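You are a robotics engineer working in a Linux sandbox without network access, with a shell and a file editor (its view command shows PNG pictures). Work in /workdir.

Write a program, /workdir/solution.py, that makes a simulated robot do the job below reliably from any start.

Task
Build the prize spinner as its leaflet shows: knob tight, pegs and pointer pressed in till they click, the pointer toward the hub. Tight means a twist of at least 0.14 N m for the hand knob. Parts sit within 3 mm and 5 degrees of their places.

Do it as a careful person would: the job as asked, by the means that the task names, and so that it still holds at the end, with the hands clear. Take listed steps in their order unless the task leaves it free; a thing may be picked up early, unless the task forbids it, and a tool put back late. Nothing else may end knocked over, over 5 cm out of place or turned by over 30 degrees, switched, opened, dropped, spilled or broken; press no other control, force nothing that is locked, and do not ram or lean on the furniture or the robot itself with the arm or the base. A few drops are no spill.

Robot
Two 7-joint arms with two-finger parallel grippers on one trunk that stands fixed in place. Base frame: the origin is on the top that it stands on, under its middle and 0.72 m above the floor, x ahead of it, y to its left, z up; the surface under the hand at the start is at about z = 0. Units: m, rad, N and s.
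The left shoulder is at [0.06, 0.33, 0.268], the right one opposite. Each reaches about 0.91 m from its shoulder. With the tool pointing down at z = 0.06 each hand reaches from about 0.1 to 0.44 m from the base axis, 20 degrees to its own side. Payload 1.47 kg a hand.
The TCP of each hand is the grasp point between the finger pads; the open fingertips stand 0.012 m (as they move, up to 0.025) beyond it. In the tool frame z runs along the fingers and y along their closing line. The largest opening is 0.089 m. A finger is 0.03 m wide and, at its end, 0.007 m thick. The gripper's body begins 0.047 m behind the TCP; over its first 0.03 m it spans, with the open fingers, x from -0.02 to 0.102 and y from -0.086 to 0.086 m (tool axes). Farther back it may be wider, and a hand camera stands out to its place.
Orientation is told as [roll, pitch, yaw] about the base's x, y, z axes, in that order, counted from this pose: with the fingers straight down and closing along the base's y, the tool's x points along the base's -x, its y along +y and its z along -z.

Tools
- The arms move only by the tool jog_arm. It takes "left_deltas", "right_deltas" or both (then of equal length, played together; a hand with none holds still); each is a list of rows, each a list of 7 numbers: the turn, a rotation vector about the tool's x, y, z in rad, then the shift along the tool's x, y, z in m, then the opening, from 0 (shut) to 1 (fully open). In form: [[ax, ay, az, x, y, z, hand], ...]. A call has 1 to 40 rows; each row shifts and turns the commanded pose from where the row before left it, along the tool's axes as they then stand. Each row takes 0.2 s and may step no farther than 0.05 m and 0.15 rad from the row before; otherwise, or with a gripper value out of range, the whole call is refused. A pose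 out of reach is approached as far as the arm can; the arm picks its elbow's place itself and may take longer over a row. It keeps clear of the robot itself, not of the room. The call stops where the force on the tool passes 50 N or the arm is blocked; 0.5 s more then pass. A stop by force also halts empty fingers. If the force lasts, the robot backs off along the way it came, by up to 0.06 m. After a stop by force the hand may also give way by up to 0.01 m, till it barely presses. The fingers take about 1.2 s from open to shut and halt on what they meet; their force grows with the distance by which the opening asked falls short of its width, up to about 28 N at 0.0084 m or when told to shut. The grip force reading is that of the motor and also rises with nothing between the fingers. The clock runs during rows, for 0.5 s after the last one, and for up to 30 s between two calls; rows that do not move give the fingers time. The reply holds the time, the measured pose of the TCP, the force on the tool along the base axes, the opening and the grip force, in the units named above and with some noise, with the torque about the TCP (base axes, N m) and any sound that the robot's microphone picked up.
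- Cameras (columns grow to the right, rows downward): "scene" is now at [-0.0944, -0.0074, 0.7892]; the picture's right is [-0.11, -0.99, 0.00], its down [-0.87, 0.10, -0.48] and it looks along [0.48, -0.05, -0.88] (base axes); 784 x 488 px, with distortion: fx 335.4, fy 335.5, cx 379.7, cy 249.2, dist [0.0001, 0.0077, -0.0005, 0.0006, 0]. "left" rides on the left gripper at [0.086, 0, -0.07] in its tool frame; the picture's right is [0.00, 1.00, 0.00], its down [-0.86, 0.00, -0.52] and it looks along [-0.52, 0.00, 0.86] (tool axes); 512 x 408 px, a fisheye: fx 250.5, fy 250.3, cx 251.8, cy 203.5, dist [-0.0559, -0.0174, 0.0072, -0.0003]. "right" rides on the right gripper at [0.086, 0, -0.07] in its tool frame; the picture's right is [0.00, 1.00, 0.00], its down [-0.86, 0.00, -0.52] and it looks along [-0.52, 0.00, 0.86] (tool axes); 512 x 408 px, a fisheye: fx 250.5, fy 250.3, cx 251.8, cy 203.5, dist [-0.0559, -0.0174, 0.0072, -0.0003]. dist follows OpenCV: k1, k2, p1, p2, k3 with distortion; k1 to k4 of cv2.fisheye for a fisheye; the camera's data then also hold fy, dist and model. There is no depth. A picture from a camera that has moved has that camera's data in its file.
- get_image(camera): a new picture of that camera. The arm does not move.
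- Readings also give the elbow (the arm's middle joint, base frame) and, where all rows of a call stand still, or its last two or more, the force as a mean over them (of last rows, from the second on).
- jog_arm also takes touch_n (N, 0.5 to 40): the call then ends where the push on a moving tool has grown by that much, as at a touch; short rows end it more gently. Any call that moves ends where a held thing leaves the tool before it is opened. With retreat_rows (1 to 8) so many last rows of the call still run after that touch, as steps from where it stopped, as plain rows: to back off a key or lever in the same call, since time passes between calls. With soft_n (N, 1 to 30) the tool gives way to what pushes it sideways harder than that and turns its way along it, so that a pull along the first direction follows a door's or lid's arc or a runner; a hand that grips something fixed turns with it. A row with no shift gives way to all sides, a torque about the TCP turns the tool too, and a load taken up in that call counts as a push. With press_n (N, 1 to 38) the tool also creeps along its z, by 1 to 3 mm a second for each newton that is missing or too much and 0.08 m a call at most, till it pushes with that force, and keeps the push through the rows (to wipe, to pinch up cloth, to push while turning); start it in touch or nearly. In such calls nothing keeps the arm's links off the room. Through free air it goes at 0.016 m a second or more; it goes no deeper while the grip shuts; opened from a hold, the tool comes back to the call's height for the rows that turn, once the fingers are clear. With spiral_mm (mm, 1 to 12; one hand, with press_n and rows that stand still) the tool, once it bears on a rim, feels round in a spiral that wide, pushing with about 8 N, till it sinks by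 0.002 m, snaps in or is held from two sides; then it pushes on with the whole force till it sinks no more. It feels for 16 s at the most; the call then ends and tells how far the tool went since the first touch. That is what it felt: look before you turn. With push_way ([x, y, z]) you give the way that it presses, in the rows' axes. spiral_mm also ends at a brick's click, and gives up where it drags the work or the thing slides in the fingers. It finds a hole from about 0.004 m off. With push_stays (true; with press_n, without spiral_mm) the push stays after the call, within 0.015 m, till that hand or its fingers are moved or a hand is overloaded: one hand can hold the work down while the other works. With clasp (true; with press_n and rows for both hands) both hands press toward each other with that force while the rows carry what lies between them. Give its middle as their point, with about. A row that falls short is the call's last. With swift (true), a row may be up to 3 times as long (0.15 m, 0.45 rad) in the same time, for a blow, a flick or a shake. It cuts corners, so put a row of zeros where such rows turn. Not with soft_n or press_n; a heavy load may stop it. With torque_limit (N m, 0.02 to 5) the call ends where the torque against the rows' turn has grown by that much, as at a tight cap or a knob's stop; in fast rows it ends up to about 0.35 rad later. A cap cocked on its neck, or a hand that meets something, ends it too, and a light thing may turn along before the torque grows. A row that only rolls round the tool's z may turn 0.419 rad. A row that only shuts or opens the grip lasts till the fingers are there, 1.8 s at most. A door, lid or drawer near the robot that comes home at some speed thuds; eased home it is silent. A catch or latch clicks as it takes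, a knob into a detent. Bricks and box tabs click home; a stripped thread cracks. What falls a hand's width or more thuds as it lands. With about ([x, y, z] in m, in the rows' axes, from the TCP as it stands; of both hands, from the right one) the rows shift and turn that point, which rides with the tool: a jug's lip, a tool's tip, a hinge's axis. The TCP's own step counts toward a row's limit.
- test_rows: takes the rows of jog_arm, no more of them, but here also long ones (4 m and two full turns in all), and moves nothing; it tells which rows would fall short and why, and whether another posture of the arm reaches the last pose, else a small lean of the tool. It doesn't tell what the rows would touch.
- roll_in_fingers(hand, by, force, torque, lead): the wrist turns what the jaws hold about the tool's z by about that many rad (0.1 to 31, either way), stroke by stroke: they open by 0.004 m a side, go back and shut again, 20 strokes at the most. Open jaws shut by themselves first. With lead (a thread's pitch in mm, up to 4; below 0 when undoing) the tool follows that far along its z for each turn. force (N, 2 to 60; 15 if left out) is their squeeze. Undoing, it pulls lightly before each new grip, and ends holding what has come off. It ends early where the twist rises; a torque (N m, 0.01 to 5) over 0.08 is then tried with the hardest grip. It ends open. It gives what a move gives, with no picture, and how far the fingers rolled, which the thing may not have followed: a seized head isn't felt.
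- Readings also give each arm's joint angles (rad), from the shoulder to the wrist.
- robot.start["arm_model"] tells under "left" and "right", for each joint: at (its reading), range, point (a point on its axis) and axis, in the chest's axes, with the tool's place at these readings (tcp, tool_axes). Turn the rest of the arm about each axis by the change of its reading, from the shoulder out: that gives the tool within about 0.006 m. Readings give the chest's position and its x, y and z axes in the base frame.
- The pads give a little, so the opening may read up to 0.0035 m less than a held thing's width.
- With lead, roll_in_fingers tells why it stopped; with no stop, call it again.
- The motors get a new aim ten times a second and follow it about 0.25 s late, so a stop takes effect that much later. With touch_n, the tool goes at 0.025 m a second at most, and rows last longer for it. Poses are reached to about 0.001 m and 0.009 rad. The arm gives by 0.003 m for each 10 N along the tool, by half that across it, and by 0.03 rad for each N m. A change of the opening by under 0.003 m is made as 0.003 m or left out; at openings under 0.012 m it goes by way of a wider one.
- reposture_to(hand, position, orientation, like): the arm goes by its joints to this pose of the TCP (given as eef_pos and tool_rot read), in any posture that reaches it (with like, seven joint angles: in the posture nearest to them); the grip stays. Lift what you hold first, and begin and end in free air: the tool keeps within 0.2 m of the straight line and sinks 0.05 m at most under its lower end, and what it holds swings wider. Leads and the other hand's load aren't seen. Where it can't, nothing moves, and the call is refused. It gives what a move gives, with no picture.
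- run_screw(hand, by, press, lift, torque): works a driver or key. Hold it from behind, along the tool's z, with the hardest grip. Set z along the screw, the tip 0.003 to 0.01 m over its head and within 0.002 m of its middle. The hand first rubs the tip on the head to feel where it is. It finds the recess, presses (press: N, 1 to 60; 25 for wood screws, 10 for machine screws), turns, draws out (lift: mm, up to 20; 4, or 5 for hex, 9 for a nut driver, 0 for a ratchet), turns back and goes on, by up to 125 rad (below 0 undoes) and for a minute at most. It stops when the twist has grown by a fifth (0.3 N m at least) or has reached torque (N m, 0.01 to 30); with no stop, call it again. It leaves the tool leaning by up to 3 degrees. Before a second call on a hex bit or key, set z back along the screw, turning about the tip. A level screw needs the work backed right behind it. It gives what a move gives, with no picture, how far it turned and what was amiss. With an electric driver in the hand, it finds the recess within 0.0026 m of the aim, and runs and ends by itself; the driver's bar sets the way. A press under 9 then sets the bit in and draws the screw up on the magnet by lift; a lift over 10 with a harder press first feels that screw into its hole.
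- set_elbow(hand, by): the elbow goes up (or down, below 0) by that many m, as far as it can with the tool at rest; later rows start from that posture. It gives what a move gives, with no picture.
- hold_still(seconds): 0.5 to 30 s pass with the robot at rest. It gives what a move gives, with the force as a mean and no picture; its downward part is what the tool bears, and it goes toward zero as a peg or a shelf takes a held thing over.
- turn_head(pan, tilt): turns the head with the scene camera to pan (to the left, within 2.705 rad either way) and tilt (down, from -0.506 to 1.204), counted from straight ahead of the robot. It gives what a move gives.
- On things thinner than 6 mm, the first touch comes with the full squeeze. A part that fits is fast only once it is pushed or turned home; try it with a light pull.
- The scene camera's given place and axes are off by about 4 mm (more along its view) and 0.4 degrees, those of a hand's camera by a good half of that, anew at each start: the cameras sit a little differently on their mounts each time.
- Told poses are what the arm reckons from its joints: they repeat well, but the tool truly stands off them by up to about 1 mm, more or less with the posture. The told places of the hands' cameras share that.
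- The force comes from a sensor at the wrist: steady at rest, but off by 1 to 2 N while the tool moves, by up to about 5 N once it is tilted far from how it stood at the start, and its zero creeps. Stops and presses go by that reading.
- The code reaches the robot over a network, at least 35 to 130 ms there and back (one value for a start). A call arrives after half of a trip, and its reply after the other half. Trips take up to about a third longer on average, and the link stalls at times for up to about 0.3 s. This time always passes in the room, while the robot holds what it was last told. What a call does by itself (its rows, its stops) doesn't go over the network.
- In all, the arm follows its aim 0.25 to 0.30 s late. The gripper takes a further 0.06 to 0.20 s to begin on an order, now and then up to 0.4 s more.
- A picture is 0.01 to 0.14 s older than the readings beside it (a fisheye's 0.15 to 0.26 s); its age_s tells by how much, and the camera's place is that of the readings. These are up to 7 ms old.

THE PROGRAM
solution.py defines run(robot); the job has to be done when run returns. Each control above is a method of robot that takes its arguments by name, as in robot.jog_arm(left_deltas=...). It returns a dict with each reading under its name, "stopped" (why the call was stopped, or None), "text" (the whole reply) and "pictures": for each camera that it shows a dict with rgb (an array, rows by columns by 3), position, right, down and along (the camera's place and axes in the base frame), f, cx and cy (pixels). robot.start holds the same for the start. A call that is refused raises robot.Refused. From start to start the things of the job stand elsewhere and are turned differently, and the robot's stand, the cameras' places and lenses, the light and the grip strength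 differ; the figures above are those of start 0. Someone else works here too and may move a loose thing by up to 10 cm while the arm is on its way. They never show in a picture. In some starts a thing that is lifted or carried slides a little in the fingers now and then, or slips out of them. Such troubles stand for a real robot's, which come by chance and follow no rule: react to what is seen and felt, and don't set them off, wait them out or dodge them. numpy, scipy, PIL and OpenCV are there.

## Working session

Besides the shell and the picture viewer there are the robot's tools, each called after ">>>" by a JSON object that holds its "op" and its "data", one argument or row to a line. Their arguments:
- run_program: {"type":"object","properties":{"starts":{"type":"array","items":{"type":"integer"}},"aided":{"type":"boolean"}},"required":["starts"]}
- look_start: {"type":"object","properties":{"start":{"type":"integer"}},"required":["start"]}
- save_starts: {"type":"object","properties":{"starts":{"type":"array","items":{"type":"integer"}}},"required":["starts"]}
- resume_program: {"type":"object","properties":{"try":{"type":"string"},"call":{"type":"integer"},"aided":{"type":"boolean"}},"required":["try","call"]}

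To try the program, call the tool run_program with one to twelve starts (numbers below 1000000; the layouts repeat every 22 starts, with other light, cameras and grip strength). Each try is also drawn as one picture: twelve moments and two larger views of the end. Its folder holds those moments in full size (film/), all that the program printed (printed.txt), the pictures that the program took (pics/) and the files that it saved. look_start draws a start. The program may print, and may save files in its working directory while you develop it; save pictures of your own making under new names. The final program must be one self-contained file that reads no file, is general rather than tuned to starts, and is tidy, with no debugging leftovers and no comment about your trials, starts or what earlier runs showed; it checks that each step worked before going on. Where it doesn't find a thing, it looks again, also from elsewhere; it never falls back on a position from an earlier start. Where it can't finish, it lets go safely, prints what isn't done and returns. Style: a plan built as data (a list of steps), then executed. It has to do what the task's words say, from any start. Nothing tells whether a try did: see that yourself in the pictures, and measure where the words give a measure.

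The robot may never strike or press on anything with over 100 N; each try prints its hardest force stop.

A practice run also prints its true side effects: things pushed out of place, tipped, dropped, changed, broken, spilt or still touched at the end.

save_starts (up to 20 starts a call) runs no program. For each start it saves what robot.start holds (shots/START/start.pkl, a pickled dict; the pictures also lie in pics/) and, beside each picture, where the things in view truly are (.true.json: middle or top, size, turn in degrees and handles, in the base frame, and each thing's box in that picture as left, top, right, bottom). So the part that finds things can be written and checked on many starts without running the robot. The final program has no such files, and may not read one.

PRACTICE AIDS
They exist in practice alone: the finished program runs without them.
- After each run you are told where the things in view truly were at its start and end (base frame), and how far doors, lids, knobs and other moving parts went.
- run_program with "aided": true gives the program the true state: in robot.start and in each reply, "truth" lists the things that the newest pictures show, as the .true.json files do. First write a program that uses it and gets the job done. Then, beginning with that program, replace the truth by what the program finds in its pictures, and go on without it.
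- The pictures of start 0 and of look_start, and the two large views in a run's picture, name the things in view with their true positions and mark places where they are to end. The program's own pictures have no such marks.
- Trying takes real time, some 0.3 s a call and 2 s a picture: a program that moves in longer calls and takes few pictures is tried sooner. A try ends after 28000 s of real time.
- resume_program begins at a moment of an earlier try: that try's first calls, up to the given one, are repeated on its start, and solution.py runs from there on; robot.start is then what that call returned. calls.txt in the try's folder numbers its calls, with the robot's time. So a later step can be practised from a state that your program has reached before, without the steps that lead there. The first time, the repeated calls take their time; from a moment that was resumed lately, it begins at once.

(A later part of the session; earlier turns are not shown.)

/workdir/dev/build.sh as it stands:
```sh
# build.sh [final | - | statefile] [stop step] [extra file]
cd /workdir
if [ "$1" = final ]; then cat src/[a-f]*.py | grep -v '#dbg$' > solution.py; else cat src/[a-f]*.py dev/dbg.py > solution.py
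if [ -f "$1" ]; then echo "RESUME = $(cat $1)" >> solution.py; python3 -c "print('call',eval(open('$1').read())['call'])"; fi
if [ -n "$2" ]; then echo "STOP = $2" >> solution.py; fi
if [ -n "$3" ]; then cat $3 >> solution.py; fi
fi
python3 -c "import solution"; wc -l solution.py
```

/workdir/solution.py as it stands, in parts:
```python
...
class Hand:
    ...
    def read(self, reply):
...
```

>>> {"op": "run_program", "data": {
  "starts": [1081,1082,1083,1084]
}}

```text
start 1081: the program ran to its end; ended at 1039 s after 668 calls; force stops 0; side effects: none; picture: runs/092_start1081/film.png
truly, at the start (base frame, m): spinner plinth middle [0.299, -0.072, 0.055], turned -91.0 degrees; axle collar middle [0.229, 0.334, 0.019], turned -91.0 degrees; thrust bearing middle [0.228, 0.259, 0.017], turned -91.0 degrees; thick washer middle [0.359, -0.391, 0.022], turned -91.0 degrees; painted wheel middle [0.402, 0.28, 0.026], turned -91.0 degrees; wheel peg middle [0.217, -0.216, 0.029], turned -1.0 degrees; wheel peg middle [0.216, -0.274, 0.029], turned -1.0 degrees; wheel peg middle [0.215, -0.332, 0.029], turned -1.0 degrees; wheel peg middle [0.214, -0.39, 0.029], turned -1.0 degrees; wheel peg middle [0.277, -0.217, 0.029], turned -1.0 degrees; wheel peg middle [0.276, -0.275, 0.029], turned -1.0 degrees; wheel peg middle [0.275, -0.333, 0.029], turned -1.0 degrees; wheel peg middle [0.274, -0.391, 0.029], turned -1.0 degrees; hand knob middle [0.36, -0.313, 0.023], turned -1.0 degrees; wheel pointer middle [0.36, -0.233, 0.046], turned -91.0 degrees; spinner board middle [0.339, -0.023, 0.013], turned -91.0 degrees
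truly, at the end (base frame, m): spinner plinth middle [0.299, -0.072, 0.055], turned -91.0 degrees; thick washer middle [0.275, -0.072, 0.088], turned -130.0 degrees; painted wheel middle [0.275, -0.072, 0.072], turned -91.0 degrees; wheel peg middle [0.201, -0.039, 0.075], turned -99.0 degrees; wheel peg middle [0.242, -0.145, 0.075], turned 19.0 degrees; wheel peg middle [0.307, 0.001, 0.075], turned -155.0 degrees; wheel peg middle [0.348, -0.104, 0.075], turned 142.0 degrees; wheel peg middle [0.349, -0.043, 0.075], turned 128.0 degrees; wheel peg middle [0.199, -0.101, 0.075], turned -23.0 degrees; wheel peg middle [0.303, -0.147, 0.075], turned 68.0 degrees; wheel peg middle [0.246, 0.003, 0.075], turned -85.0 degrees; hand knob middle [0.274, -0.072, 0.102], turned 82.0 degrees; wheel pointer middle [0.381, -0.074, 0.056], turned -89.0 degrees; spinner board middle [0.339, -0.023, 0.013], turned -91.0 degrees; leaflet middle [0.632, 0.22, 0.133], turned -90.0 degrees; leaflet middle [0.632, -0.22, 0.133], turned -90.0 degrees

start 1082: the program ran to its end; ended at 1020 s after 641 calls; force stops 0; side effects: none; picture: runs/092_start1082/film.png
truly, at the start (base frame, m): spinner plinth middle [0.322, -0.085, 0.055], turned -90.0 degrees; axle collar middle [0.246, 0.32, 0.019], turned -90.0 degrees; thrust bearing middle [0.246, 0.245, 0.017], turned -90.0 degrees; thick washer middle [0.388, -0.403, 0.022], turned -90.0 degrees; painted wheel middle [0.419, 0.268, 0.026], turned -90.0 degrees; wheel peg middle [0.242, -0.23, 0.029], turned 0.0 degrees; wheel peg middle [0.243, -0.288, 0.029], turned 0.0 degrees; wheel peg middle [0.243, -0.346, 0.029], turned 0.0 degrees; wheel peg middle [0.243, -0.404, 0.029], turned 0.0 degrees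; wheel peg middle [0.302, -0.23, 0.029], turned 0.0 degrees; wheel peg middle [0.303, -0.288, 0.029], turned 0.0 degrees; wheel peg middle [0.303, -0.346, 0.029], turned 0.0 degrees; wheel peg middle [0.303, -0.404, 0.029], turned 0.0 degrees; hand knob middle [0.388, -0.325, 0.023], turned 0.0 degrees; wheel pointer middle [0.386, -0.245, 0.046], turned -90.0 degrees; spinner board middle [0.362, -0.035, 0.013], turned -90.0 degrees
truly, at the end (base frame, m): spinner plinth middle [0.322, -0.086, 0.055], turned -90.0 degrees; thick washer middle [0.297, -0.085, 0.088], turned -149.0 degrees; painted wheel middle [0.297, -0.085, 0.072], turned -90.0 degrees; wheel peg middle [0.266, -0.011, 0.075], turned -136.0 degrees; wheel peg middle [0.223, -0.055, 0.075], turned -67.0 degrees; wheel peg middle [0.224, -0.117, 0.075], turned -5.0 degrees; wheel peg middle [0.372, -0.115, 0.075], turned 142.0 degrees; wheel peg middle [0.371, -0.054, 0.075], turned 155.0 degrees; wheel peg middle [0.267, -0.16, 0.075], turned 23.0 degrees; wheel peg middle [0.329, -0.159, 0.075], turned 79.0 degrees; wheel peg middle [0.327, -0.011, 0.075], turned -127.0 degrees; hand knob middle [0.297, -0.086, 0.102], turned 89.0 degrees; wheel pointer middle [0.404, -0.087, 0.056], turned -88.0 degrees; spinner board middle [0.362, -0.035, 0.013], turned -90.0 degrees; leaflet middle [0.632, -0.27, 0.133], turned -90.0 degrees; leaflet middle [0.632, 0.17, 0.133], turned -90.0 degrees

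start 1083: the program ran to its end; ended at 1110 s after 663 calls; force stops 0; side effects: none; picture: runs/092_start1083/film.png
truly, at the start (base frame, m): spinner plinth middle [0.302, -0.073, 0.055], turned -88.0 degrees; axle collar middle [0.21, 0.328, 0.019], turned -88.0 degrees; thrust bearing middle [0.213, 0.253, 0.017], turned -88.0 degrees; thick washer middle [0.38, -0.388, 0.022], turned -88.0 degrees; painted wheel middle [0.385, 0.283, 0.026], turned -88.0 degrees; wheel peg middle [0.228, -0.222, 0.029], turned 2.0 degrees; wheel peg middle [0.231, -0.28, 0.029], turned 2.0 degrees; wheel peg middle [0.233, -0.338, 0.029], turned 2.0 degrees; wheel peg middle [0.236, -0.396, 0.029], turned 2.0 degrees; wheel peg middle [0.288, -0.219, 0.029], turned 2.0 degrees; wheel peg middle [0.291, -0.277, 0.029], turned 2.0 degrees; wheel peg middle [0.293, -0.335, 0.029], turned 2.0 degrees; wheel peg middle [0.296, -0.393, 0.029], turned 2.0 degrees; hand knob middle [0.377, -0.31, 0.023], turned 2.0 degrees; wheel pointer middle [0.372, -0.231, 0.046], turned -88.0 degrees; spinner board middle [0.34, -0.022, 0.013], turned -88.0 degrees
truly, at the end (base frame, m): spinner plinth middle [0.302, -0.074, 0.055], turned -88.0 degrees; thick washer middle [0.277, -0.075, 0.088], turned -135.0 degrees; painted wheel middle [0.277, -0.074, 0.072], turned -88.0 degrees; wheel peg middle [0.305, 0.001, 0.075], turned 179.0 degrees; wheel peg middle [0.202, -0.047, 0.075], turned -66.0 degrees; wheel peg middle [0.204, -0.108, 0.075], turned -8.0 degrees; wheel peg middle [0.352, -0.102, 0.075], turned 145.0 degrees; wheel peg middle [0.35, -0.041, 0.075], turned 149.0 degrees; wheel peg middle [0.25, -0.15, 0.075], turned 25.0 degrees; wheel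 peg middle [0.311, -0.147, 0.075], turned 79.0 degrees; wheel peg middle [0.244, -0.002, 0.075], turned -80.0 degrees; hand knob middle [0.277, -0.075, 0.102], turned 100.0 degrees; wheel pointer middle [0.383, -0.071, 0.056], turned -87.0 degrees; spinner board middle [0.34, -0.022, 0.013], turned -88.0 degrees; leaflet middle [0.632, -0.22, 0.133], turned -90.0 degrees; leaflet middle [0.632, 0.22, 0.133], turned -90.0 degrees

start 1084: the program ran to its end; ended at 1116 s after 672 calls; force stops 0; side effects: none; picture: runs/092_start1084/film.png
truly, at the start (base frame, m): spinner plinth middle [0.318, -0.094, 0.055], turned -90.0 degrees; axle collar middle [0.24, 0.31, 0.019], turned -90.0 degrees; thrust bearing middle [0.241, 0.235, 0.017], turned -90.0 degrees; thick washer middle [0.384, -0.412, 0.022], turned -90.0 degrees; painted wheel middle [0.414, 0.259, 0.026], turned -90.0 degrees; wheel peg middle [0.238, -0.24, 0.029], turned 0.0 degrees; wheel peg middle [0.239, -0.298, 0.029], turned 0.0 degrees; wheel peg middle [0.239, -0.356, 0.029], turned 0.0 degrees; wheel peg middle [0.239, -0.414, 0.029], turned 0.0 degrees; wheel peg middle [0.298, -0.24, 0.029], turned 0.0 degrees; wheel peg middle [0.299, -0.298, 0.029], turned 0.0 degrees; wheel peg middle [0.299, -0.356, 0.029], turned 0.0 degrees; wheel peg middle [0.299, -0.414, 0.029], turned 0.0 degrees; hand knob middle [0.384, -0.334, 0.023], turned 0.0 degrees; wheel pointer middle [0.382, -0.254, 0.046], turned -90.0 degrees; spinner board middle [0.357, -0.044, 0.013], turned -90.0 degrees
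truly, at the end (base frame, m): spinner plinth middle [0.318, -0.096, 0.055], turned -90.0 degrees; thick washer middle [0.293, -0.096, 0.088], turned -146.0 degrees; painted wheel middle [0.293, -0.096, 0.072], turned -90.0 degrees; wheel peg middle [0.323, -0.021, 0.075], turned -173.0 degrees; wheel peg middle [0.219, -0.066, 0.075], turned -67.0 degrees; wheel peg middle [0.219, -0.127, 0.075], turned 5.0 degrees; wheel peg middle [0.367, -0.126, 0.075], turned 144.0 degrees; wheel peg middle [0.367, -0.064, 0.075], turned 155.0 degrees; wheel peg middle [0.263, -0.17, 0.075], turned 23.0 degrees; wheel peg middle [0.324, -0.169, 0.075], turned 87.0 degrees; wheel peg middle [0.262, -0.022, 0.075], turned -82.0 degrees; hand knob middle [0.293, -0.096, 0.102], turned 39.0 degrees; wheel pointer middle [0.4, -0.095, 0.056], turned -92.0 degrees; spinner board middle [0.358, -0.045, 0.013], turned -90.0 degrees; leaflet middle [0.632, -0.27, 0.133], turned -90.0 degrees; leaflet middle [0.632, 0.17, 0.133], turned -90.0 degrees
```

```bash
cd /workdir && sh dev/build.sh final; for d in runs/*_start108[1-4]; do echo "## $d"; K='.' D='^$' python3 dev/sum.py $d | grep -E 'SNAP|^[a-zA-Z]' | sed 's/.*<slope/<slope/' | cut -c1-150; done
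```

```text
1975 solution.py
## runs/092_start1081
<slope 0.38> 63.1/8.6 62.1/9.1 61.3/11.6 SNAP w58.0/4.7 57.8/6.7 57.2/9.0 56.9/11.2
<slope 0.27> 61.8/9.4 61.1/10.9 SNAP w57.9/4.3 57.2/7.3 57.1/8.8 57.0/10.8
<slope 0.24> 64.1/9.1 63.5/10.4 w61.4/6.7 SNAP 60.2/7.3 59.2/8.5 58.9/10.7
<slope 0.40> 63.0/9.0 61.9/9.3 61.3/10.9 SNAP w58.5/5.3 58.0/7.3 57.0/9.6 56.7/12.9
<slope 0.34> 61.5/9.6 61.1/11.3 SNAP w58.7/4.4 58.4/6.5 57.2/7.3 56.8/9.6
<slope 0.32> 62.4/8.8 61.9/10.2 w59.7/6.2 SNAP 58.6/6.9 58.0/7.3 57.5/10.0 57.1/12.8
<slope 0.33> 63.5/8.4 62.1/9.6 61.4/11.1 SNAP w58.9/5.9 58.4/7.2 57.5/9.1 57.3/10.5
<slope 0.24> 64.0/8.1 63.5/9.1 62.1/9.3 61.6/10.7 SNAP w58.3/5.0 57.8/5.8 57.0/8.4 56.9/10.1
   > #0(0.2,-0.1)-1./0.7 #0(0.1,0.1)-1.2/2.4 #1(0.,0.1)-1.3/2.8 #2(0.6,-0.3)-0.9/4.4 #3(0.4,0.8)-0.7/4.5 #4(-0.9,-0.)-1.9/0.3 #4(-0.5,-0.4)-3.6/0.3 32
The spinner is built.
## runs/092_start1082
<slope 0.44> 62.1/8.2 w61.2/6.0 61.0/8.3 60.7/10.2 SNAP w57.9/4.3 57.1/7.3 56.9/8.4
<slope 0.38> 62.1/8.5 w61.3/7.0 61.1/9.1 w59.4/4.8 59.2/7.0 SNAP 57.3/7.3 56.9/9.3
<slope 0.39> 62.8/8.7 w61.3/7.1 60.9/9.3 w59.9/7.1 SNAP 58.5/7.3 57.1/7.7 56.7/9.4
<slope 0.33> 61.8/9.1 w60.8/6.8 60.5/11.0 SNAP w57.9/4.2 57.7/6.5 57.4/8.3
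<slope 0.35> 62.0/9.1 w60.8/7.1 60.6/9.7 w58.3/4.6 58.1/6.9 SNAP 56.8/7.6 56.4/10.3
<slope 0.31> 63.5/8.2 w62.3/6.4 62.1/8.7 w61.3/6.6 61.1/8.9 w59.1/6.1 t1.2/0.4 t2.6/-0.3 t4.4/-0.7 t5.0/-0.9 t5.8/-4.4 59.3/5.2 58.9/7.1 SNAP 57.7/7.2
<slope 0.31> 62.3/8.2 61.6/10.4 w59.4/4.0 SNAP 58.3/7.0 57.4/7.1 56.9/9.9
<slope 0.41> 62.1/8.5 w61.0/6.1 60.8/8.5 SNAP w58.5/4.0 58.3/6.2 56.8/7.7 56.7/8.3 56.4/12.5
   > #0(-0.1,-0.1)-0.6/-0.1 #0(0.1,-0.)-1.3/1.1 #0(0.,0.3)-3.1/0.1 31.3/-0.3 30.1/0.2 29.1/0.1 26.5/0.0 25.8/0.8 25.7/4.9 25.6/8.5 90.4/-0.1 88.2/0.6 
The spinner is built.
## runs/092_start1083
<slope 0.31> 62.3/8.6 61.6/10.3 SNAP w58.7/5.1 58.4/6.6 57.4/7.4 56.9/9.9
<slope 0.39> 63.2/9.4 w61.7/6.0 61.4/10.2 w59.8/5.6 59.4/7.2 SNAP 57.9/7.2 57.1/8.6 56.8/12.9
<slope 0.28> 63.2/8.1 62.7/9.1 w61.4/6.1 61.1/10.1 w59.7/6.8 59.0/7.0 SNAP 57.5/6.9 57.0/8.3 56.7/12.7
<slope 0.31> 61.8/9.0 w60.8/6.8 60.5/10.3 SNAP w57.6/4.4 57.5/6.2 56.9/7.6 56.5/10.2
<slope 0.30> 64.1/9.3 w62.7/5.9 62.6/7.8 62.2/9.9 w59.6/5.6 59.2/7.5 SNAP 58.0/7.5 57.3/9.9
<slope 0.30> 62.3/8.3 61.9/9.7 w61.0/8.4 60.8/10.3 SNAP w57.4/4.0 57.0/6.1 56.8/8.2 56.7/10.5
<slope 0.36> 62.3/8.5 61.8/10.1 w59.3/6.0 SNAP 58.6/6.9 57.4/6.9 57.1/8.7
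<slope 0.24> 62.6/9.1 w61.7/6.3 61.4/10.4 SNAP w58.7/4.5 58.5/6.7 57.5/8.3 57.5/11.3
   > #0(-0.1,-0.2)-0.9/-0.1 #0(0.,0.1)-2./0.0 #0(0.2,-0.2)-3.2/0.3 31.7/0.6 30.4/0.3 29.1/0.0 26.9/0.1 26.4/1.3 26.2/4.6 26.1/8.3 90.5/0.1 88.7/1.1 88
The spinner is built.
## runs/092_start1084
<slope 0.33> 63.3/8.0 62.4/9.0 61.3/11.4 SNAP w58.5/5.0 58.4/6.7 57.5/8.6 57.3/10.1
<slope 0.46> 63.7/7.9 62.9/9.7 61.5/10.9 w59.8/6.0 SNAP 58.4/7.0 57.5/8.0 57.4/10.2
<slope 0.28> 62.3/8.9 61.8/10.6 w59.4/4.7 SNAP 58.8/5.6 57.7/7.1 57.4/8.7 56.8/12.7
<slope 0.41> 63.4/10.0 62.3/9.9 61.8/11.9 SNAP w58.3/5.4 57.9/7.2 57.4/9.2 57.2/11.8
<slope 0.36> 63.0/9.1 61.6/10.0 61.0/11.5 SNAP w58.3/4.7 57.6/7.1 57.1/8.2 57.0/10.4
<slope 0.39> 62.9/9.4 61.7/9.1 60.7/11.8 SNAP w58.1/5.1 57.6/6.7 57.2/9.8 56.8/10.6
<slope 0.43> 62.3/8.2 61.6/9.9 61.4/11.7 SNAP w58.3/4.6 57.7/6.4 57.4/8.3 57.2/10.9
<slope 0.29> 63.4/8.8 62.2/9.2 61.8/11.0 SNAP w58.0/2.8 57.7/8.2 57.3/9.8 57.0/12.1
   > #0(0.4,0.2)-1.1/1.0 #0(0.2,-0.1)-2.3/0.2 #0(0.3,-0.2)-3.2/-0.1 31.1/-0.1 30.0/0.0 27.6/0.3 26.6/0.0 26.2/2.5 26.2/4.9 26.1/8.9 90.6/0.2 89.2/2.3 
The spinner is built.
```

```bash
cd /workdir && python3 dev/lint.py; grep -c dbg solution.py; wc -l solution.py; cp solution.py final_v15.py; python3 -c "import ast;ast.parse(open('solution.py').read())"; grep -n "open(" solution.py | head; grep -n -i "truth\|aided" solution.py | head
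```

```text
once: ['run', '__matmul__']
undefined set()
['print(f"{name}: {trouble}")', 'print("Not done: " + "; ".join(left.name for left in PLAN[number:]))', 'print("The spinner is built.")']
0
1975 solution.py
```

>>> {"op": "run_program", "data": {
  "starts": [1085,1086,1087,1088,1089,1090,1091,1092,1093,1094,1095,1096]
}}

```text
start 1085: the program ran to its end; ended at 1022 s after 599 calls; force stops 0; side effects: none; picture: runs/093_start1085/film.png
truly, at the start (base frame, m): spinner plinth middle [0.305, -0.073, 0.055], turned -92.0 degrees; axle collar middle [0.241, 0.334, 0.019], turned -92.0 degrees; thrust bearing middle [0.239, 0.259, 0.017], turned -92.0 degrees; thick washer middle [0.361, -0.392, 0.022], turned -92.0 degrees; painted wheel middle [0.412, 0.277, 0.026], turned -92.0 degrees; wheel peg middle [0.221, -0.216, 0.029], turned -2.0 degrees; wheel peg middle [0.22, -0.274, 0.029], turned -2.0 degrees; wheel peg middle [0.218, -0.332, 0.029], turned -2.0 degrees; wheel peg middle [0.216, -0.39, 0.029], turned -2.0 degrees; wheel peg middle [0.281, -0.217, 0.029], turned -2.0 degrees; wheel peg middle [0.28, -0.275, 0.029], turned -2.0 degrees; wheel peg middle [0.278, -0.333, 0.029], turned -2.0 degrees; wheel peg middle [0.276, -0.391, 0.029], turned -2.0 degrees; hand knob middle [0.363, -0.314, 0.023], turned -2.0 degrees; wheel pointer middle [0.364, -0.234, 0.046], turned -92.0 degrees; spinner board middle [0.346, -0.024, 0.013], turned -92.0 degrees
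truly, at the end (base frame, m): spinner plinth middle [0.305, -0.073, 0.055], turned -92.0 degrees; thick washer middle [0.28, -0.073, 0.088], turned -143.0 degrees; painted wheel middle [0.28, -0.073, 0.072], turned -91.0 degrees; wheel peg middle [0.312, 0.001, 0.075], turned 172.0 degrees; wheel peg middle [0.251, 0.002, 0.075], turned -119.0 degrees; wheel peg middle [0.248, -0.146, 0.075], turned 24.0 degrees; wheel peg middle [0.354, -0.105, 0.075], turned 141.0 degrees; wheel peg middle [0.355, -0.043, 0.075], turned 124.0 degrees; wheel peg middle [0.206, -0.102, 0.075], turned -26.0 degrees; wheel peg middle [0.31, -0.147, 0.075], turned 66.0 degrees; wheel peg middle [0.207, -0.041, 0.075], turned -40.0 degrees; hand knob middle [0.28, -0.072, 0.102], turned 93.0 degrees; wheel pointer middle [0.387, -0.077, 0.056], turned -90.0 degrees; spinner board middle [0.346, -0.024, 0.013], turned -92.0 degrees; leaflet middle [0.632, -0.22, 0.133], turned -90.0 degrees; leaflet middle [0.632, 0.22, 0.133], turned -90.0 degrees
put the wheel on the axle: the wheel slipped out of the fingers
The spinner is built.

start 1086: the program ran to its end; ended at 1088 s after 696 calls; force stops 0; side effects: none; picture: runs/093_start1086/film.png
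truly, at the start (base frame, m): spinner plinth middle [0.31, -0.084, 0.055], turned -90.0 degrees; axle collar middle [0.233, 0.32, 0.019], turned -90.0 degrees; thrust bearing middle [0.233, 0.245, 0.017], turned -90.0 degrees; thick washer middle [0.376, -0.402, 0.022], turned -90.0 degrees; painted wheel middle [0.406, 0.269, 0.026], turned -90.0 degrees; wheel peg middle [0.23, -0.23, 0.029], turned 0.0 degrees; wheel peg middle [0.231, -0.288, 0.029], turned 0.0 degrees; wheel peg middle [0.231, -0.346, 0.029], turned 0.0 degrees; wheel peg middle [0.231, -0.404, 0.029], turned 0.0 degrees; wheel peg middle [0.29, -0.23, 0.029], turned 0.0 degrees; wheel peg middle [0.291, -0.288, 0.029], turned 0.0 degrees; wheel peg middle [0.291, -0.346, 0.029], turned 0.0 degrees; wheel peg middle [0.291, -0.404, 0.029], turned 0.0 degrees; hand knob middle [0.376, -0.324, 0.023], turned 0.0 degrees; wheel pointer middle [0.374, -0.244, 0.046], turned -90.0 degrees; leaflet middle [0.632, 0.17, 0.133], turned -90.0 degrees
truly, at the end (base frame, m): spinner plinth middle [0.31, -0.085, 0.055], turned -90.0 degrees; thick washer middle [0.285, -0.084, 0.088], turned -141.0 degrees; painted wheel middle [0.285, -0.084, 0.072], turned -90.0 degrees; wheel peg middle [0.211, -0.114, 0.075], turned -50.0 degrees; wheel peg middle [0.254, -0.158, 0.075], turned 23.0 degrees; wheel peg middle [0.211, -0.053, 0.075], turned -42.0 degrees; wheel peg middle [0.359, -0.115, 0.075], turned 143.0 degrees; wheel peg middle [0.316, -0.01, 0.075], turned -168.0 degrees; wheel peg middle [0.315, -0.158, 0.075], turned 65.0 degrees; wheel peg middle [0.36, -0.054, 0.075], turned 171.0 degrees; wheel peg middle [0.255, -0.01, 0.075], turned -83.0 degrees; hand knob middle [0.285, -0.085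, 0.102], turned 96.0 degrees; wheel pointer middle [0.392, -0.085, 0.056], turned -89.0 degrees; spinner board middle [0.35, -0.034, 0.013], turned -90.0 degrees; leaflet middle [0.63, -0.285, 0.133], turned -90.0 degrees; leaflet middle [0.632, 0.17, 0.133], turned -90.0 degrees
The spinner is built.

start 1087: the program ran to its end; ended at 1153 s after 690 calls; force stops 0; side effects: none; picture: runs/093_start1087/film.png
truly, at the start (base frame, m): spinner plinth middle [0.314, -0.082, 0.055], turned -90.0 degrees; axle collar middle [0.237, 0.323, 0.019], turned -90.0 degrees; thrust bearing middle [0.237, 0.248, 0.017], turned -90.0 degrees; thick washer middle [0.381, -0.4, 0.022], turned -90.0 degrees; painted wheel middle [0.41, 0.272, 0.026], turned -90.0 degrees; wheel peg middle [0.235, -0.227, 0.029], turned 0.0 degrees; wheel peg middle [0.236, -0.285, 0.029], turned 0.0 degrees; wheel peg middle [0.236, -0.343, 0.029], turned 0.0 degrees; wheel peg middle [0.236, -0.401, 0.029], turned 0.0 degrees; wheel peg middle [0.295, -0.227, 0.029], turned 0.0 degrees; wheel peg middle [0.296, -0.285, 0.029], turned 0.0 degrees; wheel peg middle [0.296, -0.343, 0.029], turned 0.0 degrees; wheel peg middle [0.296, -0.401, 0.029], turned 0.0 degrees; hand knob middle [0.381, -0.322, 0.023], turned 0.0 degrees; wheel pointer middle [0.379, -0.242, 0.046], turned -90.0 degrees; spinner board middle [0.354, -0.032, 0.013], turned -90.0 degrees
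truly, at the end (base frame, m): spinner plinth middle [0.314, -0.083, 0.055], turned -90.0 degrees; thick washer middle [0.289, -0.083, 0.088], turned -143.0 degrees; painted wheel middle [0.289, -0.083, 0.072], turned -90.0 degrees; wheel peg middle [0.32, -0.008, 0.075], turned 175.0 degrees; wheel peg middle [0.215, -0.052, 0.075], turned -70.0 degrees; wheel peg middle [0.216, -0.114, 0.075], turned -7.0 degrees; wheel peg middle [0.364, -0.113, 0.075], turned 143.0 degrees; wheel peg middle [0.364, -0.051, 0.075], turned 147.0 degrees; wheel peg middle [0.259, -0.157, 0.075], turned 23.0 degrees; wheel peg middle [0.32, -0.156, 0.075], turned 79.0 degrees; wheel peg middle [0.258, -0.009, 0.075], turned -83.0 degrees; hand knob middle [0.289, -0.083, 0.102], turned 97.0 degrees; wheel pointer middle [0.396, -0.083, 0.056], turned -87.0 degrees; spinner board middle [0.354, -0.032, 0.013], turned -90.0 degrees; leaflet middle [0.632, -0.27, 0.133], turned -90.0 degrees; leaflet middle [0.632, 0.17, 0.133], turned -90.0 degrees
The spinner is built.

start 1088: the program ran to its end; ended at 975 s after 608 calls; force stops 0; side effects: none; picture: runs/093_start1088/film.png
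truly, at the start (base frame, m): spinner plinth middle [0.317, -0.091, 0.055], turned -91.0 degrees; axle collar middle [0.25, 0.315, 0.019], turned -91.0 degrees; thrust bearing middle [0.248, 0.24, 0.017], turned -91.0 degrees; thick washer middle [0.375, -0.41, 0.022], turned -91.0 degrees; painted wheel middle [0.421, 0.26, 0.026], turned -91.0 degrees; wheel peg middle [0.234, -0.235, 0.029], turned -1.0 degrees; wheel peg middle [0.233, -0.293, 0.029], turned -1.0 degrees; wheel peg middle [0.231, -0.351, 0.029], turned -1.0 degrees; wheel peg middle [0.23, -0.409, 0.029], turned -1.0 degrees; wheel peg middle [0.294, -0.236, 0.029], turned -1.0 degrees; wheel peg middle [0.293, -0.294, 0.029], turned -1.0 degrees; wheel peg middle [0.291, -0.352, 0.029], turned -1.0 degrees; wheel peg middle [0.29, -0.41, 0.029], turned -1.0 degrees; hand knob middle [0.377, -0.332, 0.023], turned -1.0 degrees; wheel pointer middle [0.377, -0.252, 0.046], turned -91.0 degrees; spinner board middle [0.358, -0.042, 0.013], turned -91.0 degrees
truly, at the end (base frame, m): spinner plinth middle [0.316, -0.092, 0.055], turned -91.0 degrees; thick washer middle [0.291, -0.091, 0.088], turned -145.0 degrees; painted wheel middle [0.291, -0.091, 0.072], turned -92.0 degrees; wheel peg middle [0.263, -0.016, 0.075], turned -143.0 degrees; wheel peg middle [0.218, -0.058, 0.075], turned -70.0 degrees; wheel peg middle [0.217, -0.12, 0.075], turned -5.0 degrees; wheel peg middle [0.365, -0.124, 0.075], turned 141.0 degrees; wheel peg middle [0.366, -0.062, 0.075], turned 150.0 degrees; wheel peg middle [0.259, -0.164, 0.075], turned 22.0 degrees; wheel peg middle [0.32, -0.166, 0.075], turned 80.0 degrees; wheel peg middle [0.324, -0.018, 0.075], turned -130.0 degrees; hand knob middle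 [0.291, -0.091, 0.102], turned 96.0 degrees; wheel pointer middle [0.398, -0.094, 0.056], turned -90.0 degrees; spinner board middle [0.358, -0.042, 0.013], turned -91.0 degrees; leaflet middle [0.632, -0.27, 0.133], turned -90.0 degrees; leaflet middle [0.632, 0.17, 0.133], turned -90.0 degrees
The spinner is built.

start 1089: the program ran to its end; ended at 1105 s after 692 calls; force stops 0; side effects: none; picture: runs/093_start1089/film.png
truly, at the start (base frame, m): spinner plinth middle [0.309, -0.078, 0.055], turned -87.0 degrees; axle collar middle [0.213, 0.323, 0.019], turned -87.0 degrees; thrust bearing middle [0.216, 0.248, 0.017], turned -87.0 degrees; thick washer middle [0.39, -0.392, 0.022], turned -87.0 degrees; painted wheel middle [0.388, 0.28, 0.026], turned -87.0 degrees; wheel peg middle [0.236, -0.227, 0.029], turned 3.0 degrees; wheel peg middle [0.239, -0.285, 0.029], turned 3.0 degrees; wheel peg middle [0.242, -0.343, 0.029], turned 3.0 degrees; wheel peg middle [0.245, -0.4, 0.029], turned 3.0 degrees; wheel peg middle [0.296, -0.224, 0.029], turned 3.0 degrees; wheel peg middle [0.299, -0.282, 0.029], turned 3.0 degrees; wheel peg middle [0.302, -0.339, 0.029], turned 3.0 degrees; wheel peg middle [0.305, -0.397, 0.029], turned 3.0 degrees; hand knob middle [0.386, -0.314, 0.023], turned 3.0 degrees; wheel pointer middle [0.38, -0.234, 0.046], turned -87.0 degrees; spinner board middle [0.346, -0.026, 0.013], turned -87.0 degrees
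truly, at the end (base frame, m): spinner plinth middle [0.309, -0.078, 0.055], turned -87.0 degrees; thick washer middle [0.284, -0.08, 0.088], turned -146.0 degrees; painted wheel middle [0.284, -0.079, 0.072], turned -87.0 degrees; wheel peg middle [0.209, -0.052, 0.075], turned -92.0 degrees; wheel peg middle [0.212, -0.114, 0.075], turned -20.0 degrees; wheel peg middle [0.257, -0.155, 0.075], turned 52.0 degrees; wheel peg middle [0.36, -0.107, 0.075], turned 146.0 degrees; wheel peg middle [0.311, -0.004, 0.075], turned -158.0 degrees; wheel peg middle [0.25, -0.007, 0.075], turned -108.0 degrees; wheel peg middle [0.318, -0.152, 0.075], turned 87.0 degrees; wheel peg middle [0.357, -0.045, 0.075], turned -170.0 degrees; hand knob middle [0.284, -0.08, 0.102], turned 83.0 degrees; wheel pointer middle [0.39, -0.074, 0.056], turned -87.0 degrees; spinner board middle [0.346, -0.026, 0.013], turned -87.0 degrees; leaflet middle [0.632, 0.22, 0.133], turned -90.0 degrees; leaflet middle [0.632, -0.22, 0.133], turned -90.0 degrees
The spinner is built.

start 1090: the program ran to its end; ended at 1229 s after 774 calls; force stops 0; side effects: none; picture: runs/093_start1090/film.png
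truly, at the start (base frame, m): spinner plinth middle [0.297, -0.074, 0.055], turned -89.0 degrees; axle collar middle [0.215, 0.33, 0.019], turned -89.0 degrees; thrust bearing middle [0.216, 0.255, 0.017], turned -89.0 degrees; thick washer middle [0.368, -0.391, 0.022], turned -89.0 degrees; painted wheel middle [0.389, 0.281, 0.026], turned -89.0 degrees; wheel peg middle [0.22, -0.22, 0.029], turned 1.0 degrees; wheel peg middle [0.221, -0.278, 0.029], turned 1.0 degrees; wheel peg middle [0.222, -0.336, 0.029], turned 1.0 degrees; wheel peg middle [0.223, -0.394, 0.029], turned 1.0 degrees; wheel peg middle [0.28, -0.219, 0.029], turned 1.0 degrees; wheel peg middle [0.281, -0.277, 0.029], turned 1.0 degrees; wheel peg middle [0.282, -0.335, 0.029], turned 1.0 degrees; wheel peg middle [0.283, -0.393, 0.029], turned 1.0 degrees; hand knob middle [0.366, -0.313, 0.023], turned 1.0 degrees; wheel pointer middle [0.363, -0.233, 0.046], turned -89.0 degrees; spinner board middle [0.336, -0.023, 0.013], turned -89.0 degrees
truly, at the end (base frame, m): spinner plinth middle [0.297, -0.075, 0.055], turned -89.0 degrees; thick washer middle [0.273, -0.075, 0.088], turned -143.0 degrees; painted wheel middle [0.272, -0.075, 0.072], turned -89.0 degrees; wheel peg middle [0.302, -0.001, 0.075], turned 174.0 degrees; wheel peg middle [0.243, -0.149, 0.075], turned 18.0 degrees; wheel peg middle [0.198, -0.045, 0.075], turned -64.0 degrees; wheel peg middle [0.347, -0.105, 0.075], turned 144.0 degrees; wheel peg middle [0.346, -0.043, 0.075], turned 141.0 degrees; wheel peg middle [0.199, -0.107, 0.075], turned -23.0 degrees; wheel peg middle [0.304, -0.148, 0.076], turned 72.0 degrees; wheel peg middle [0.241, -0.002, 0.075], turned -83.0 degrees; hand knob middle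 [0.272, -0.075, 0.102], turned 93.0 degrees; wheel pointer middle [0.379, -0.074, 0.056], turned -90.0 degrees; spinner board middle [0.336, -0.023, 0.013], turned -89.0 degrees; leaflet middle [0.625, -0.342, 0.133], turned -90.0 degrees; leaflet middle [0.632, 0.17, 0.133], turned -90.0 degrees
put the wheel on the axle: the wheel slipped out of the fingers
The spinner is built.

start 1091: the program ran to its end; ended at 4039 s after 1324 calls; force stops 0; side effects: none; picture: runs/093_start1091/film.png
truly, at the start (base frame, m): spinner plinth middle [0.318, -0.079, 0.055], turned -91.0 degrees; axle collar middle [0.249, 0.327, 0.019], turned -91.0 degrees; thrust bearing middle [0.248, 0.252, 0.017], turned -91.0 degrees; thick washer middle [0.379, -0.398, 0.022], turned -91.0 degrees; painted wheel middle [0.421, 0.273, 0.026], turned -91.0 degrees; wheel peg middle [0.236, -0.223, 0.029], turned -1.0 degrees; wheel peg middle [0.236, -0.281, 0.029], turned -1.0 degrees; wheel peg middle [0.235, -0.339, 0.029], turned -1.0 degrees; wheel peg middle [0.234, -0.397, 0.029], turned -1.0 degrees; wheel peg middle [0.296, -0.223, 0.029], turned -1.0 degrees; wheel peg middle [0.296, -0.281, 0.029], turned -1.0 degrees; wheel peg middle [0.295, -0.339, 0.029], turned -1.0 degrees; wheel peg middle [0.294, -0.397, 0.029], turned -1.0 degrees; hand knob middle [0.38, -0.32, 0.023], turned -1.0 degrees; wheel pointer middle [0.38, -0.24, 0.046], turned -91.0 degrees; spinner board middle [0.359, -0.029, 0.013], turned -91.0 degrees
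truly, at the end (base frame, m): spinner plinth middle [0.319, -0.078, 0.055], turned -93.0 degrees; thick washer middle [0.294, -0.077, 0.088], turned -146.0 degrees; painted wheel middle [0.294, -0.077, 0.072], turned -93.0 degrees; wheel peg middle [0.222, -0.043, 0.075], turned -100.0 degrees; wheel peg middle [0.26, -0.15, 0.075], turned -129.0 degrees; wheel peg middle [0.367, -0.111, 0.075], turned -160.0 degrees; wheel peg middle [0.37, -0.05, 0.075], turned -175.0 degrees; wheel peg middle [0.329, -0.005, 0.075], turned -173.0 degrees; wheel peg middle [0.219, -0.104, 0.075], turned -26.0 degrees; wheel peg middle [0.322, -0.152, 0.075], turned 61.0 degrees; wheel peg middle [0.267, -0.002, 0.075], turned -88.0 degrees; hand knob middle [0.294, -0.077, 0.102], turned 93.0 degrees; wheel pointer middle [0.401, -0.134, 0.052], turned 10.0 degrees; spinner board middle [0.359, -0.03, 0.013], turned -91.0 degrees; leaflet middle [0.632, -0.27, 0.133], turned -90.0 degrees; leaflet middle [0.632, 0.17, 0.133], turned -90.0 degrees
press in peg 2: the peg slipped out of the fingers
press in peg 8: no peg could be found and picked up
press in the pointer: the pointer slipped out of the fingers
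press in the pointer: no pointer could be found and picked up
press in the pointer: no pointer could be found and picked up
press in the pointer: no pointer could be found and picked up
press in the pointer: no pointer could be found and picked up
press in the pointer: no pointer could be found and picked up
press in the pointer: no pointer could be found and picked up
press in the pointer: no pointer could be found and picked up
Not done: press in the pointer; leave the spinner in its place; look the spinner over; clear the hand away

start 1092: the program ran to its end; ended at 1129 s after 672 calls; force stops 0; side effects: none; picture: runs/093_start1092/film.png
truly, at the start (base frame, m): spinner plinth middle [0.313, -0.085, 0.055], turned -90.0 degrees; axle collar middle [0.235, 0.319, 0.019], turned -90.0 degrees; thrust bearing middle [0.236, 0.244, 0.017], turned -90.0 degrees; thick washer middle [0.381, -0.403, 0.022], turned -90.0 degrees; painted wheel middle [0.408, 0.268, 0.026], turned -90.0 degrees; wheel peg middle [0.235, -0.231, 0.029], turned 0.0 degrees; wheel peg middle [0.235, -0.289, 0.029], turned 0.0 degrees; wheel peg middle [0.236, -0.347, 0.029], turned 0.0 degrees; wheel peg middle [0.236, -0.405, 0.029], turned 0.0 degrees; wheel peg middle [0.295, -0.231, 0.029], turned 0.0 degrees; wheel peg middle [0.295, -0.289, 0.029], turned 0.0 degrees; wheel peg middle [0.296, -0.347, 0.029], turned 0.0 degrees; wheel peg middle [0.296, -0.405, 0.029], turned 0.0 degrees; hand knob middle [0.38, -0.325, 0.023], turned 0.0 degrees; wheel pointer middle [0.378, -0.245, 0.046], turned -90.0 degrees; spinner board middle [0.353, -0.035, 0.013], turned -90.0 degrees
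truly, at the end (base frame, m): spinner plinth middle [0.313, -0.087, 0.055], turned -90.0 degrees; thick washer middle [0.289, -0.087, 0.088], turned -146.0 degrees; painted wheel middle [0.289, -0.086, 0.072], turned -89.0 degrees; wheel peg middle [0.214, -0.057, 0.075], turned -95.0 degrees; wheel peg middle [0.259, -0.161, 0.075], turned 23.0 degrees; wheel peg middle [0.215, -0.118, 0.075], turned -2.0 degrees; wheel peg middle [0.364, -0.116, 0.075], turned 143.0 degrees; wheel peg middle [0.257, -0.013, 0.075], turned -114.0 degrees; wheel peg middle [0.321, -0.16, 0.075], turned 68.0 degrees; wheel peg middle [0.363, -0.055, 0.075], turned 172.0 degrees; wheel peg middle [0.318, -0.012, 0.075], turned -128.0 degrees; hand knob middle [0.288, -0.087, 0.102], turned 96.0 degrees; wheel pointer middle [0.395, -0.086, 0.056], turned -88.0 degrees; spinner board middle [0.353, -0.035, 0.013], turned -90.0 degrees; leaflet middle [0.634, -0.247, 0.133], turned -90.0 degrees; leaflet middle [0.632, 0.22, 0.133], turned -90.0 degrees
The spinner is built.

start 1093: the program ran to its end; ended at 998 s after 619 calls; force stops 0; side effects: none; picture: runs/093_start1093/film.png
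truly, at the start (base frame, m): spinner plinth middle [0.3, -0.087, 0.055], turned -91.0 degrees; axle collar middle [0.234, 0.32, 0.019], turned -91.0 degrees; thrust bearing middle [0.233, 0.245, 0.017], turned -91.0 degrees; thick washer middle [0.358, -0.406, 0.022], turned -91.0 degrees; painted wheel middle [0.406, 0.264, 0.026], turned -91.0 degrees; wheel peg middle [0.217, -0.23, 0.029], turned -1.0 degrees; wheel peg middle [0.216, -0.288, 0.029], turned -1.0 degrees; wheel peg middle [0.215, -0.346, 0.029], turned -1.0 degrees; wheel peg middle [0.213, -0.404, 0.029], turned -1.0 degrees; wheel peg middle [0.277, -0.231, 0.029], turned -1.0 degrees; wheel peg middle [0.276, -0.289, 0.029], turned -1.0 degrees; wheel peg middle [0.275, -0.347, 0.029], turned -1.0 degrees; wheel peg middle [0.273, -0.405, 0.029], turned -1.0 degrees; hand knob middle [0.36, -0.328, 0.023], turned -1.0 degrees; wheel pointer middle [0.36, -0.248, 0.046], turned -91.0 degrees; spinner board middle [0.342, -0.038, 0.013], turned -91.0 degrees
truly, at the end (base frame, m): spinner plinth middle [0.3, -0.088, 0.055], turned -91.0 degrees; thick washer middle [0.275, -0.087, 0.088], turned -146.0 degrees; painted wheel middle [0.275, -0.087, 0.072], turned -92.0 degrees; wheel peg middle [0.202, -0.054, 0.075], turned -99.0 degrees; wheel peg middle [0.2, -0.115, 0.075], turned -27.0 degrees; wheel peg middle [0.309, -0.014, 0.075], turned -145.0 degrees; wheel peg middle [0.348, -0.12, 0.075], turned 141.0 degrees; wheel peg middle [0.247, -0.012, 0.075], turned -132.0 degrees; wheel peg middle [0.303, -0.162, 0.075], turned 65.0 degrees; wheel peg middle [0.242, -0.16, 0.075], turned 23.0 degrees; wheel peg middle [0.351, -0.059, 0.075], turned -175.0 degrees; hand knob middle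 [0.275, -0.087, 0.102], turned 98.0 degrees; wheel pointer middle [0.382, -0.089, 0.056], turned -90.0 degrees; spinner board middle [0.342, -0.038, 0.013], turned -91.0 degrees; leaflet middle [0.632, -0.27, 0.133], turned -90.0 degrees; leaflet middle [0.632, 0.17, 0.133], turned -90.0 degrees
The spinner is built.

start 1094: the program ran to its end; ended at 1144 s after 747 calls; force stops 0; side effects: none; picture: runs/093_start1094/film.png
truly, at the start (base frame, m): spinner plinth middle [0.301, -0.074, 0.055], turned -91.0 degrees; axle collar middle [0.234, 0.332, 0.019], turned -91.0 degrees; thrust bearing middle [0.232, 0.257, 0.017], turned -91.0 degrees; thick washer middle [0.36, -0.393, 0.022], turned -91.0 degrees; painted wheel middle [0.406, 0.277, 0.026], turned -91.0 degrees; wheel peg middle [0.218, -0.217, 0.029], turned -1.0 degrees; wheel peg middle [0.217, -0.275, 0.029], turned -1.0 degrees; wheel peg middle [0.216, -0.333, 0.029], turned -1.0 degrees; wheel peg middle [0.215, -0.391, 0.029], turned -1.0 degrees; wheel peg middle [0.278, -0.219, 0.029], turned -1.0 degrees; wheel peg middle [0.277, -0.277, 0.029], turned -1.0 degrees; wheel peg middle [0.276, -0.335, 0.029], turned -1.0 degrees; wheel peg middle [0.275, -0.393, 0.029], turned -1.0 degrees; hand knob middle [0.361, -0.315, 0.023], turned -1.0 degrees; wheel pointer middle [0.361, -0.235, 0.046], turned -91.0 degrees; spinner board middle [0.342, -0.025, 0.013], turned -91.0 degrees
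truly, at the end (base frame, m): spinner plinth middle [0.301, -0.075, 0.055], turned -91.0 degrees; thick washer middle [0.276, -0.074, 0.088], turned -142.0 degrees; painted wheel middle [0.276, -0.074, 0.072], turned -92.0 degrees; wheel peg middle [0.351, -0.046, 0.075], turned 128.0 degrees; wheel peg middle [0.243, -0.147, 0.075], turned 16.0 degrees; wheel peg middle [0.201, -0.102, 0.075], turned -19.0 degrees; wheel peg middle [0.349, -0.107, 0.075], turned 140.0 degrees; wheel peg middle [0.309, -0.001, 0.075], turned 173.0 degrees; wheel peg middle [0.203, -0.041, 0.075], turned -72.0 degrees; wheel peg middle [0.304, -0.149, 0.075], turned 70.0 degrees; wheel peg middle [0.248, 0.001, 0.075], turned -86.0 degrees; hand knob middle [0.276, -0.074, 0.102], turned 99.0 degrees; wheel pointer middle [0.382, -0.077, 0.056], turned -92.0 degrees; spinner board middle [0.342, -0.025, 0.013], turned -91.0 degrees; leaflet middle [0.627, -0.279, 0.133], turned -90.0 degrees; leaflet middle [0.632, 0.17, 0.133], turned -90.0 degrees
put the collar on the axle: the collar slipped out of the fingers
press in the pointer: the pointer missed its socket
The spinner is built.

start 1095: the program ran to its end; ended at 1023 s after 607 calls; force stops 0; side effects: none; picture: runs/093_start1095/film.png
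truly, at the start (base frame, m): spinner plinth middle [0.313, -0.079, 0.055], turned -91.0 degrees; axle collar middle [0.243, 0.327, 0.019], turned -91.0 degrees; thrust bearing middle [0.242, 0.252, 0.017], turned -91.0 degrees; thick washer middle [0.374, -0.398, 0.022], turned -91.0 degrees; painted wheel middle [0.415, 0.273, 0.026], turned -91.0 degrees; wheel peg middle [0.231, -0.223, 0.029], turned -1.0 degrees; wheel peg middle [0.23, -0.281, 0.029], turned -1.0 degrees; wheel peg middle [0.229, -0.339, 0.029], turned -1.0 degrees; wheel peg middle [0.229, -0.397, 0.029], turned -1.0 degrees; wheel peg middle [0.291, -0.224, 0.029], turned -1.0 degrees; wheel peg middle [0.29, -0.282, 0.029], turned -1.0 degrees; wheel peg middle [0.289, -0.34, 0.029], turned -1.0 degrees; wheel peg middle [0.289, -0.398, 0.029], turned -1.0 degrees; hand knob middle [0.375, -0.32, 0.023], turned -1.0 degrees; wheel pointer middle [0.374, -0.24, 0.046], turned -91.0 degrees; spinner board middle [0.353, -0.03, 0.013], turned -91.0 degrees
truly, at the end (base frame, m): spinner plinth middle [0.313, -0.079, 0.055], turned -91.0 degrees; thick washer middle [0.288, -0.078, 0.088], turned -146.0 degrees; painted wheel middle [0.288, -0.078, 0.072], turned -91.0 degrees; wheel peg middle [0.215, -0.046, 0.075], turned -99.0 degrees; wheel peg middle [0.256, -0.151, 0.075], turned 19.0 degrees; wheel peg middle [0.259, -0.003, 0.075], turned -113.0 degrees; wheel peg middle [0.361, -0.11, 0.075], turned 141.0 degrees; wheel peg middle [0.363, -0.049, 0.075], turned 140.0 degrees; wheel peg middle [0.213, -0.107, 0.075], turned -25.0 degrees; wheel peg middle [0.317, -0.152, 0.075], turned 70.0 degrees; wheel peg middle [0.32, -0.004, 0.075], turned -129.0 degrees; hand knob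 middle [0.288, -0.078, 0.102], turned 96.0 degrees; wheel pointer middle [0.394, -0.08, 0.056], turned -91.0 degrees; spinner board middle [0.353, -0.03, 0.013], turned -91.0 degrees; leaflet middle [0.632, -0.27, 0.133], turned -90.0 degrees; leaflet middle [0.632, 0.17, 0.133], turned -90.0 degrees
The spinner is built.

start 1096: the program ran to its end; ended at 1118 s after 674 calls; force stops 0; side effects: none; picture: runs/093_start1096/film.png
truly, at the start (base frame, m): spinner plinth middle [0.3, -0.078, 0.055], turned -89.0 degrees; axle collar middle [0.218, 0.325, 0.019], turned -89.0 degrees; thrust bearing middle [0.219, 0.25, 0.017], turned -89.0 degrees; thick washer middle [0.371, -0.395, 0.022], turned -89.0 degrees; painted wheel middle [0.392, 0.276, 0.026], turned -89.0 degrees; wheel peg middle [0.223, -0.225, 0.029], turned 1.0 degrees; wheel peg middle [0.224, -0.283, 0.029], turned 1.0 degrees; wheel peg middle [0.225, -0.341, 0.029], turned 1.0 degrees; wheel peg middle [0.226, -0.399, 0.029], turned 1.0 degrees; wheel peg middle [0.283, -0.224, 0.029], turned 1.0 degrees; wheel peg middle [0.284, -0.282, 0.029], turned 1.0 degrees; wheel peg middle [0.285, -0.34, 0.029], turned 1.0 degrees; wheel peg middle [0.286, -0.398, 0.029], turned 1.0 degrees; hand knob middle [0.369, -0.317, 0.023], turned 1.0 degrees; wheel pointer middle [0.366, -0.237, 0.046], turned -89.0 degrees; spinner board middle [0.339, -0.028, 0.013], turned -89.0 degrees
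truly, at the end (base frame, m): spinner plinth middle [0.299, -0.079, 0.055], turned -89.0 degrees; thick washer middle [0.275, -0.079, 0.088], turned -145.0 degrees; painted wheel middle [0.275, -0.079, 0.072], turned -89.0 degrees; wheel peg middle [0.304, -0.004, 0.075], turned 175.0 degrees; wheel peg middle [0.2, -0.049, 0.075], turned -70.0 degrees; wheel peg middle [0.201, -0.11, 0.075], turned -7.0 degrees; wheel peg middle [0.349, -0.108, 0.075], turned 145.0 degrees; wheel peg middle [0.348, -0.047, 0.075], turned 146.0 degrees; wheel peg middle [0.245, -0.153, 0.075], turned 23.0 degrees; wheel peg middle [0.306, -0.152, 0.075], turned 79.0 degrees; wheel peg middle [0.243, -0.005, 0.075], turned -82.0 degrees; hand knob middle [0.274, -0.079, 0.102], turned 82.0 degrees; wheel pointer middle [0.381, -0.078, 0.056], turned -88.0 degrees; spinner board middle [0.339, -0.028, 0.013], turned -89.0 degrees; leaflet middle [0.63, -0.273, 0.133], turned -88.0 degrees; leaflet middle [0.632, 0.17, 0.133], turned -90.0 degrees
The spinner is built.
```

```bash
cd /workdir && ls runs/093_start1091 && ls runs/093_start1091/film && ls runs/093_start1091/pics | wc -l && cat runs/093_start1091/printed.txt && wc -l runs/093_start1091/calls.txt && wc -l src/*.py
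```

```text
calls.txt
film
film.png
pics
printed.txt
solution.py
00_0s.png
01_73s.png
02_122s.png
03_239s.png
04_677s.png
05_929s.png
06_1276s.png
07_1604s.png
08_2247s.png
09_3127s.png
10_3485s.png
11_4039s.png
668
press in peg 2: the peg slipped out of the fingers
press in peg 8: no peg could be found and picked up
press in the pointer: the pointer slipped out of the fingers
press in the pointer: no pointer could be found and picked up
press in the pointer: no pointer could be found and picked up
press in the pointer: no pointer could be found and picked up
press in the pointer: no pointer could be found and picked up
press in the pointer: no pointer could be found and picked up
press in the pointer: no pointer could be found and picked up
press in the pointer: no pointer could be found and picked up
Not done: press in the pointer; leave the spinner in its place; look the spinner over; clear the hand away
1324 runs/093_start1091/calls.txt
   205 src/a_geometry.py
   172 src/b_seeing.py
   395 src/c_kit.py
   261 src/d_hands.py
   916 src/e_work.py
    70 src/f_plan.py
  2019 total
```

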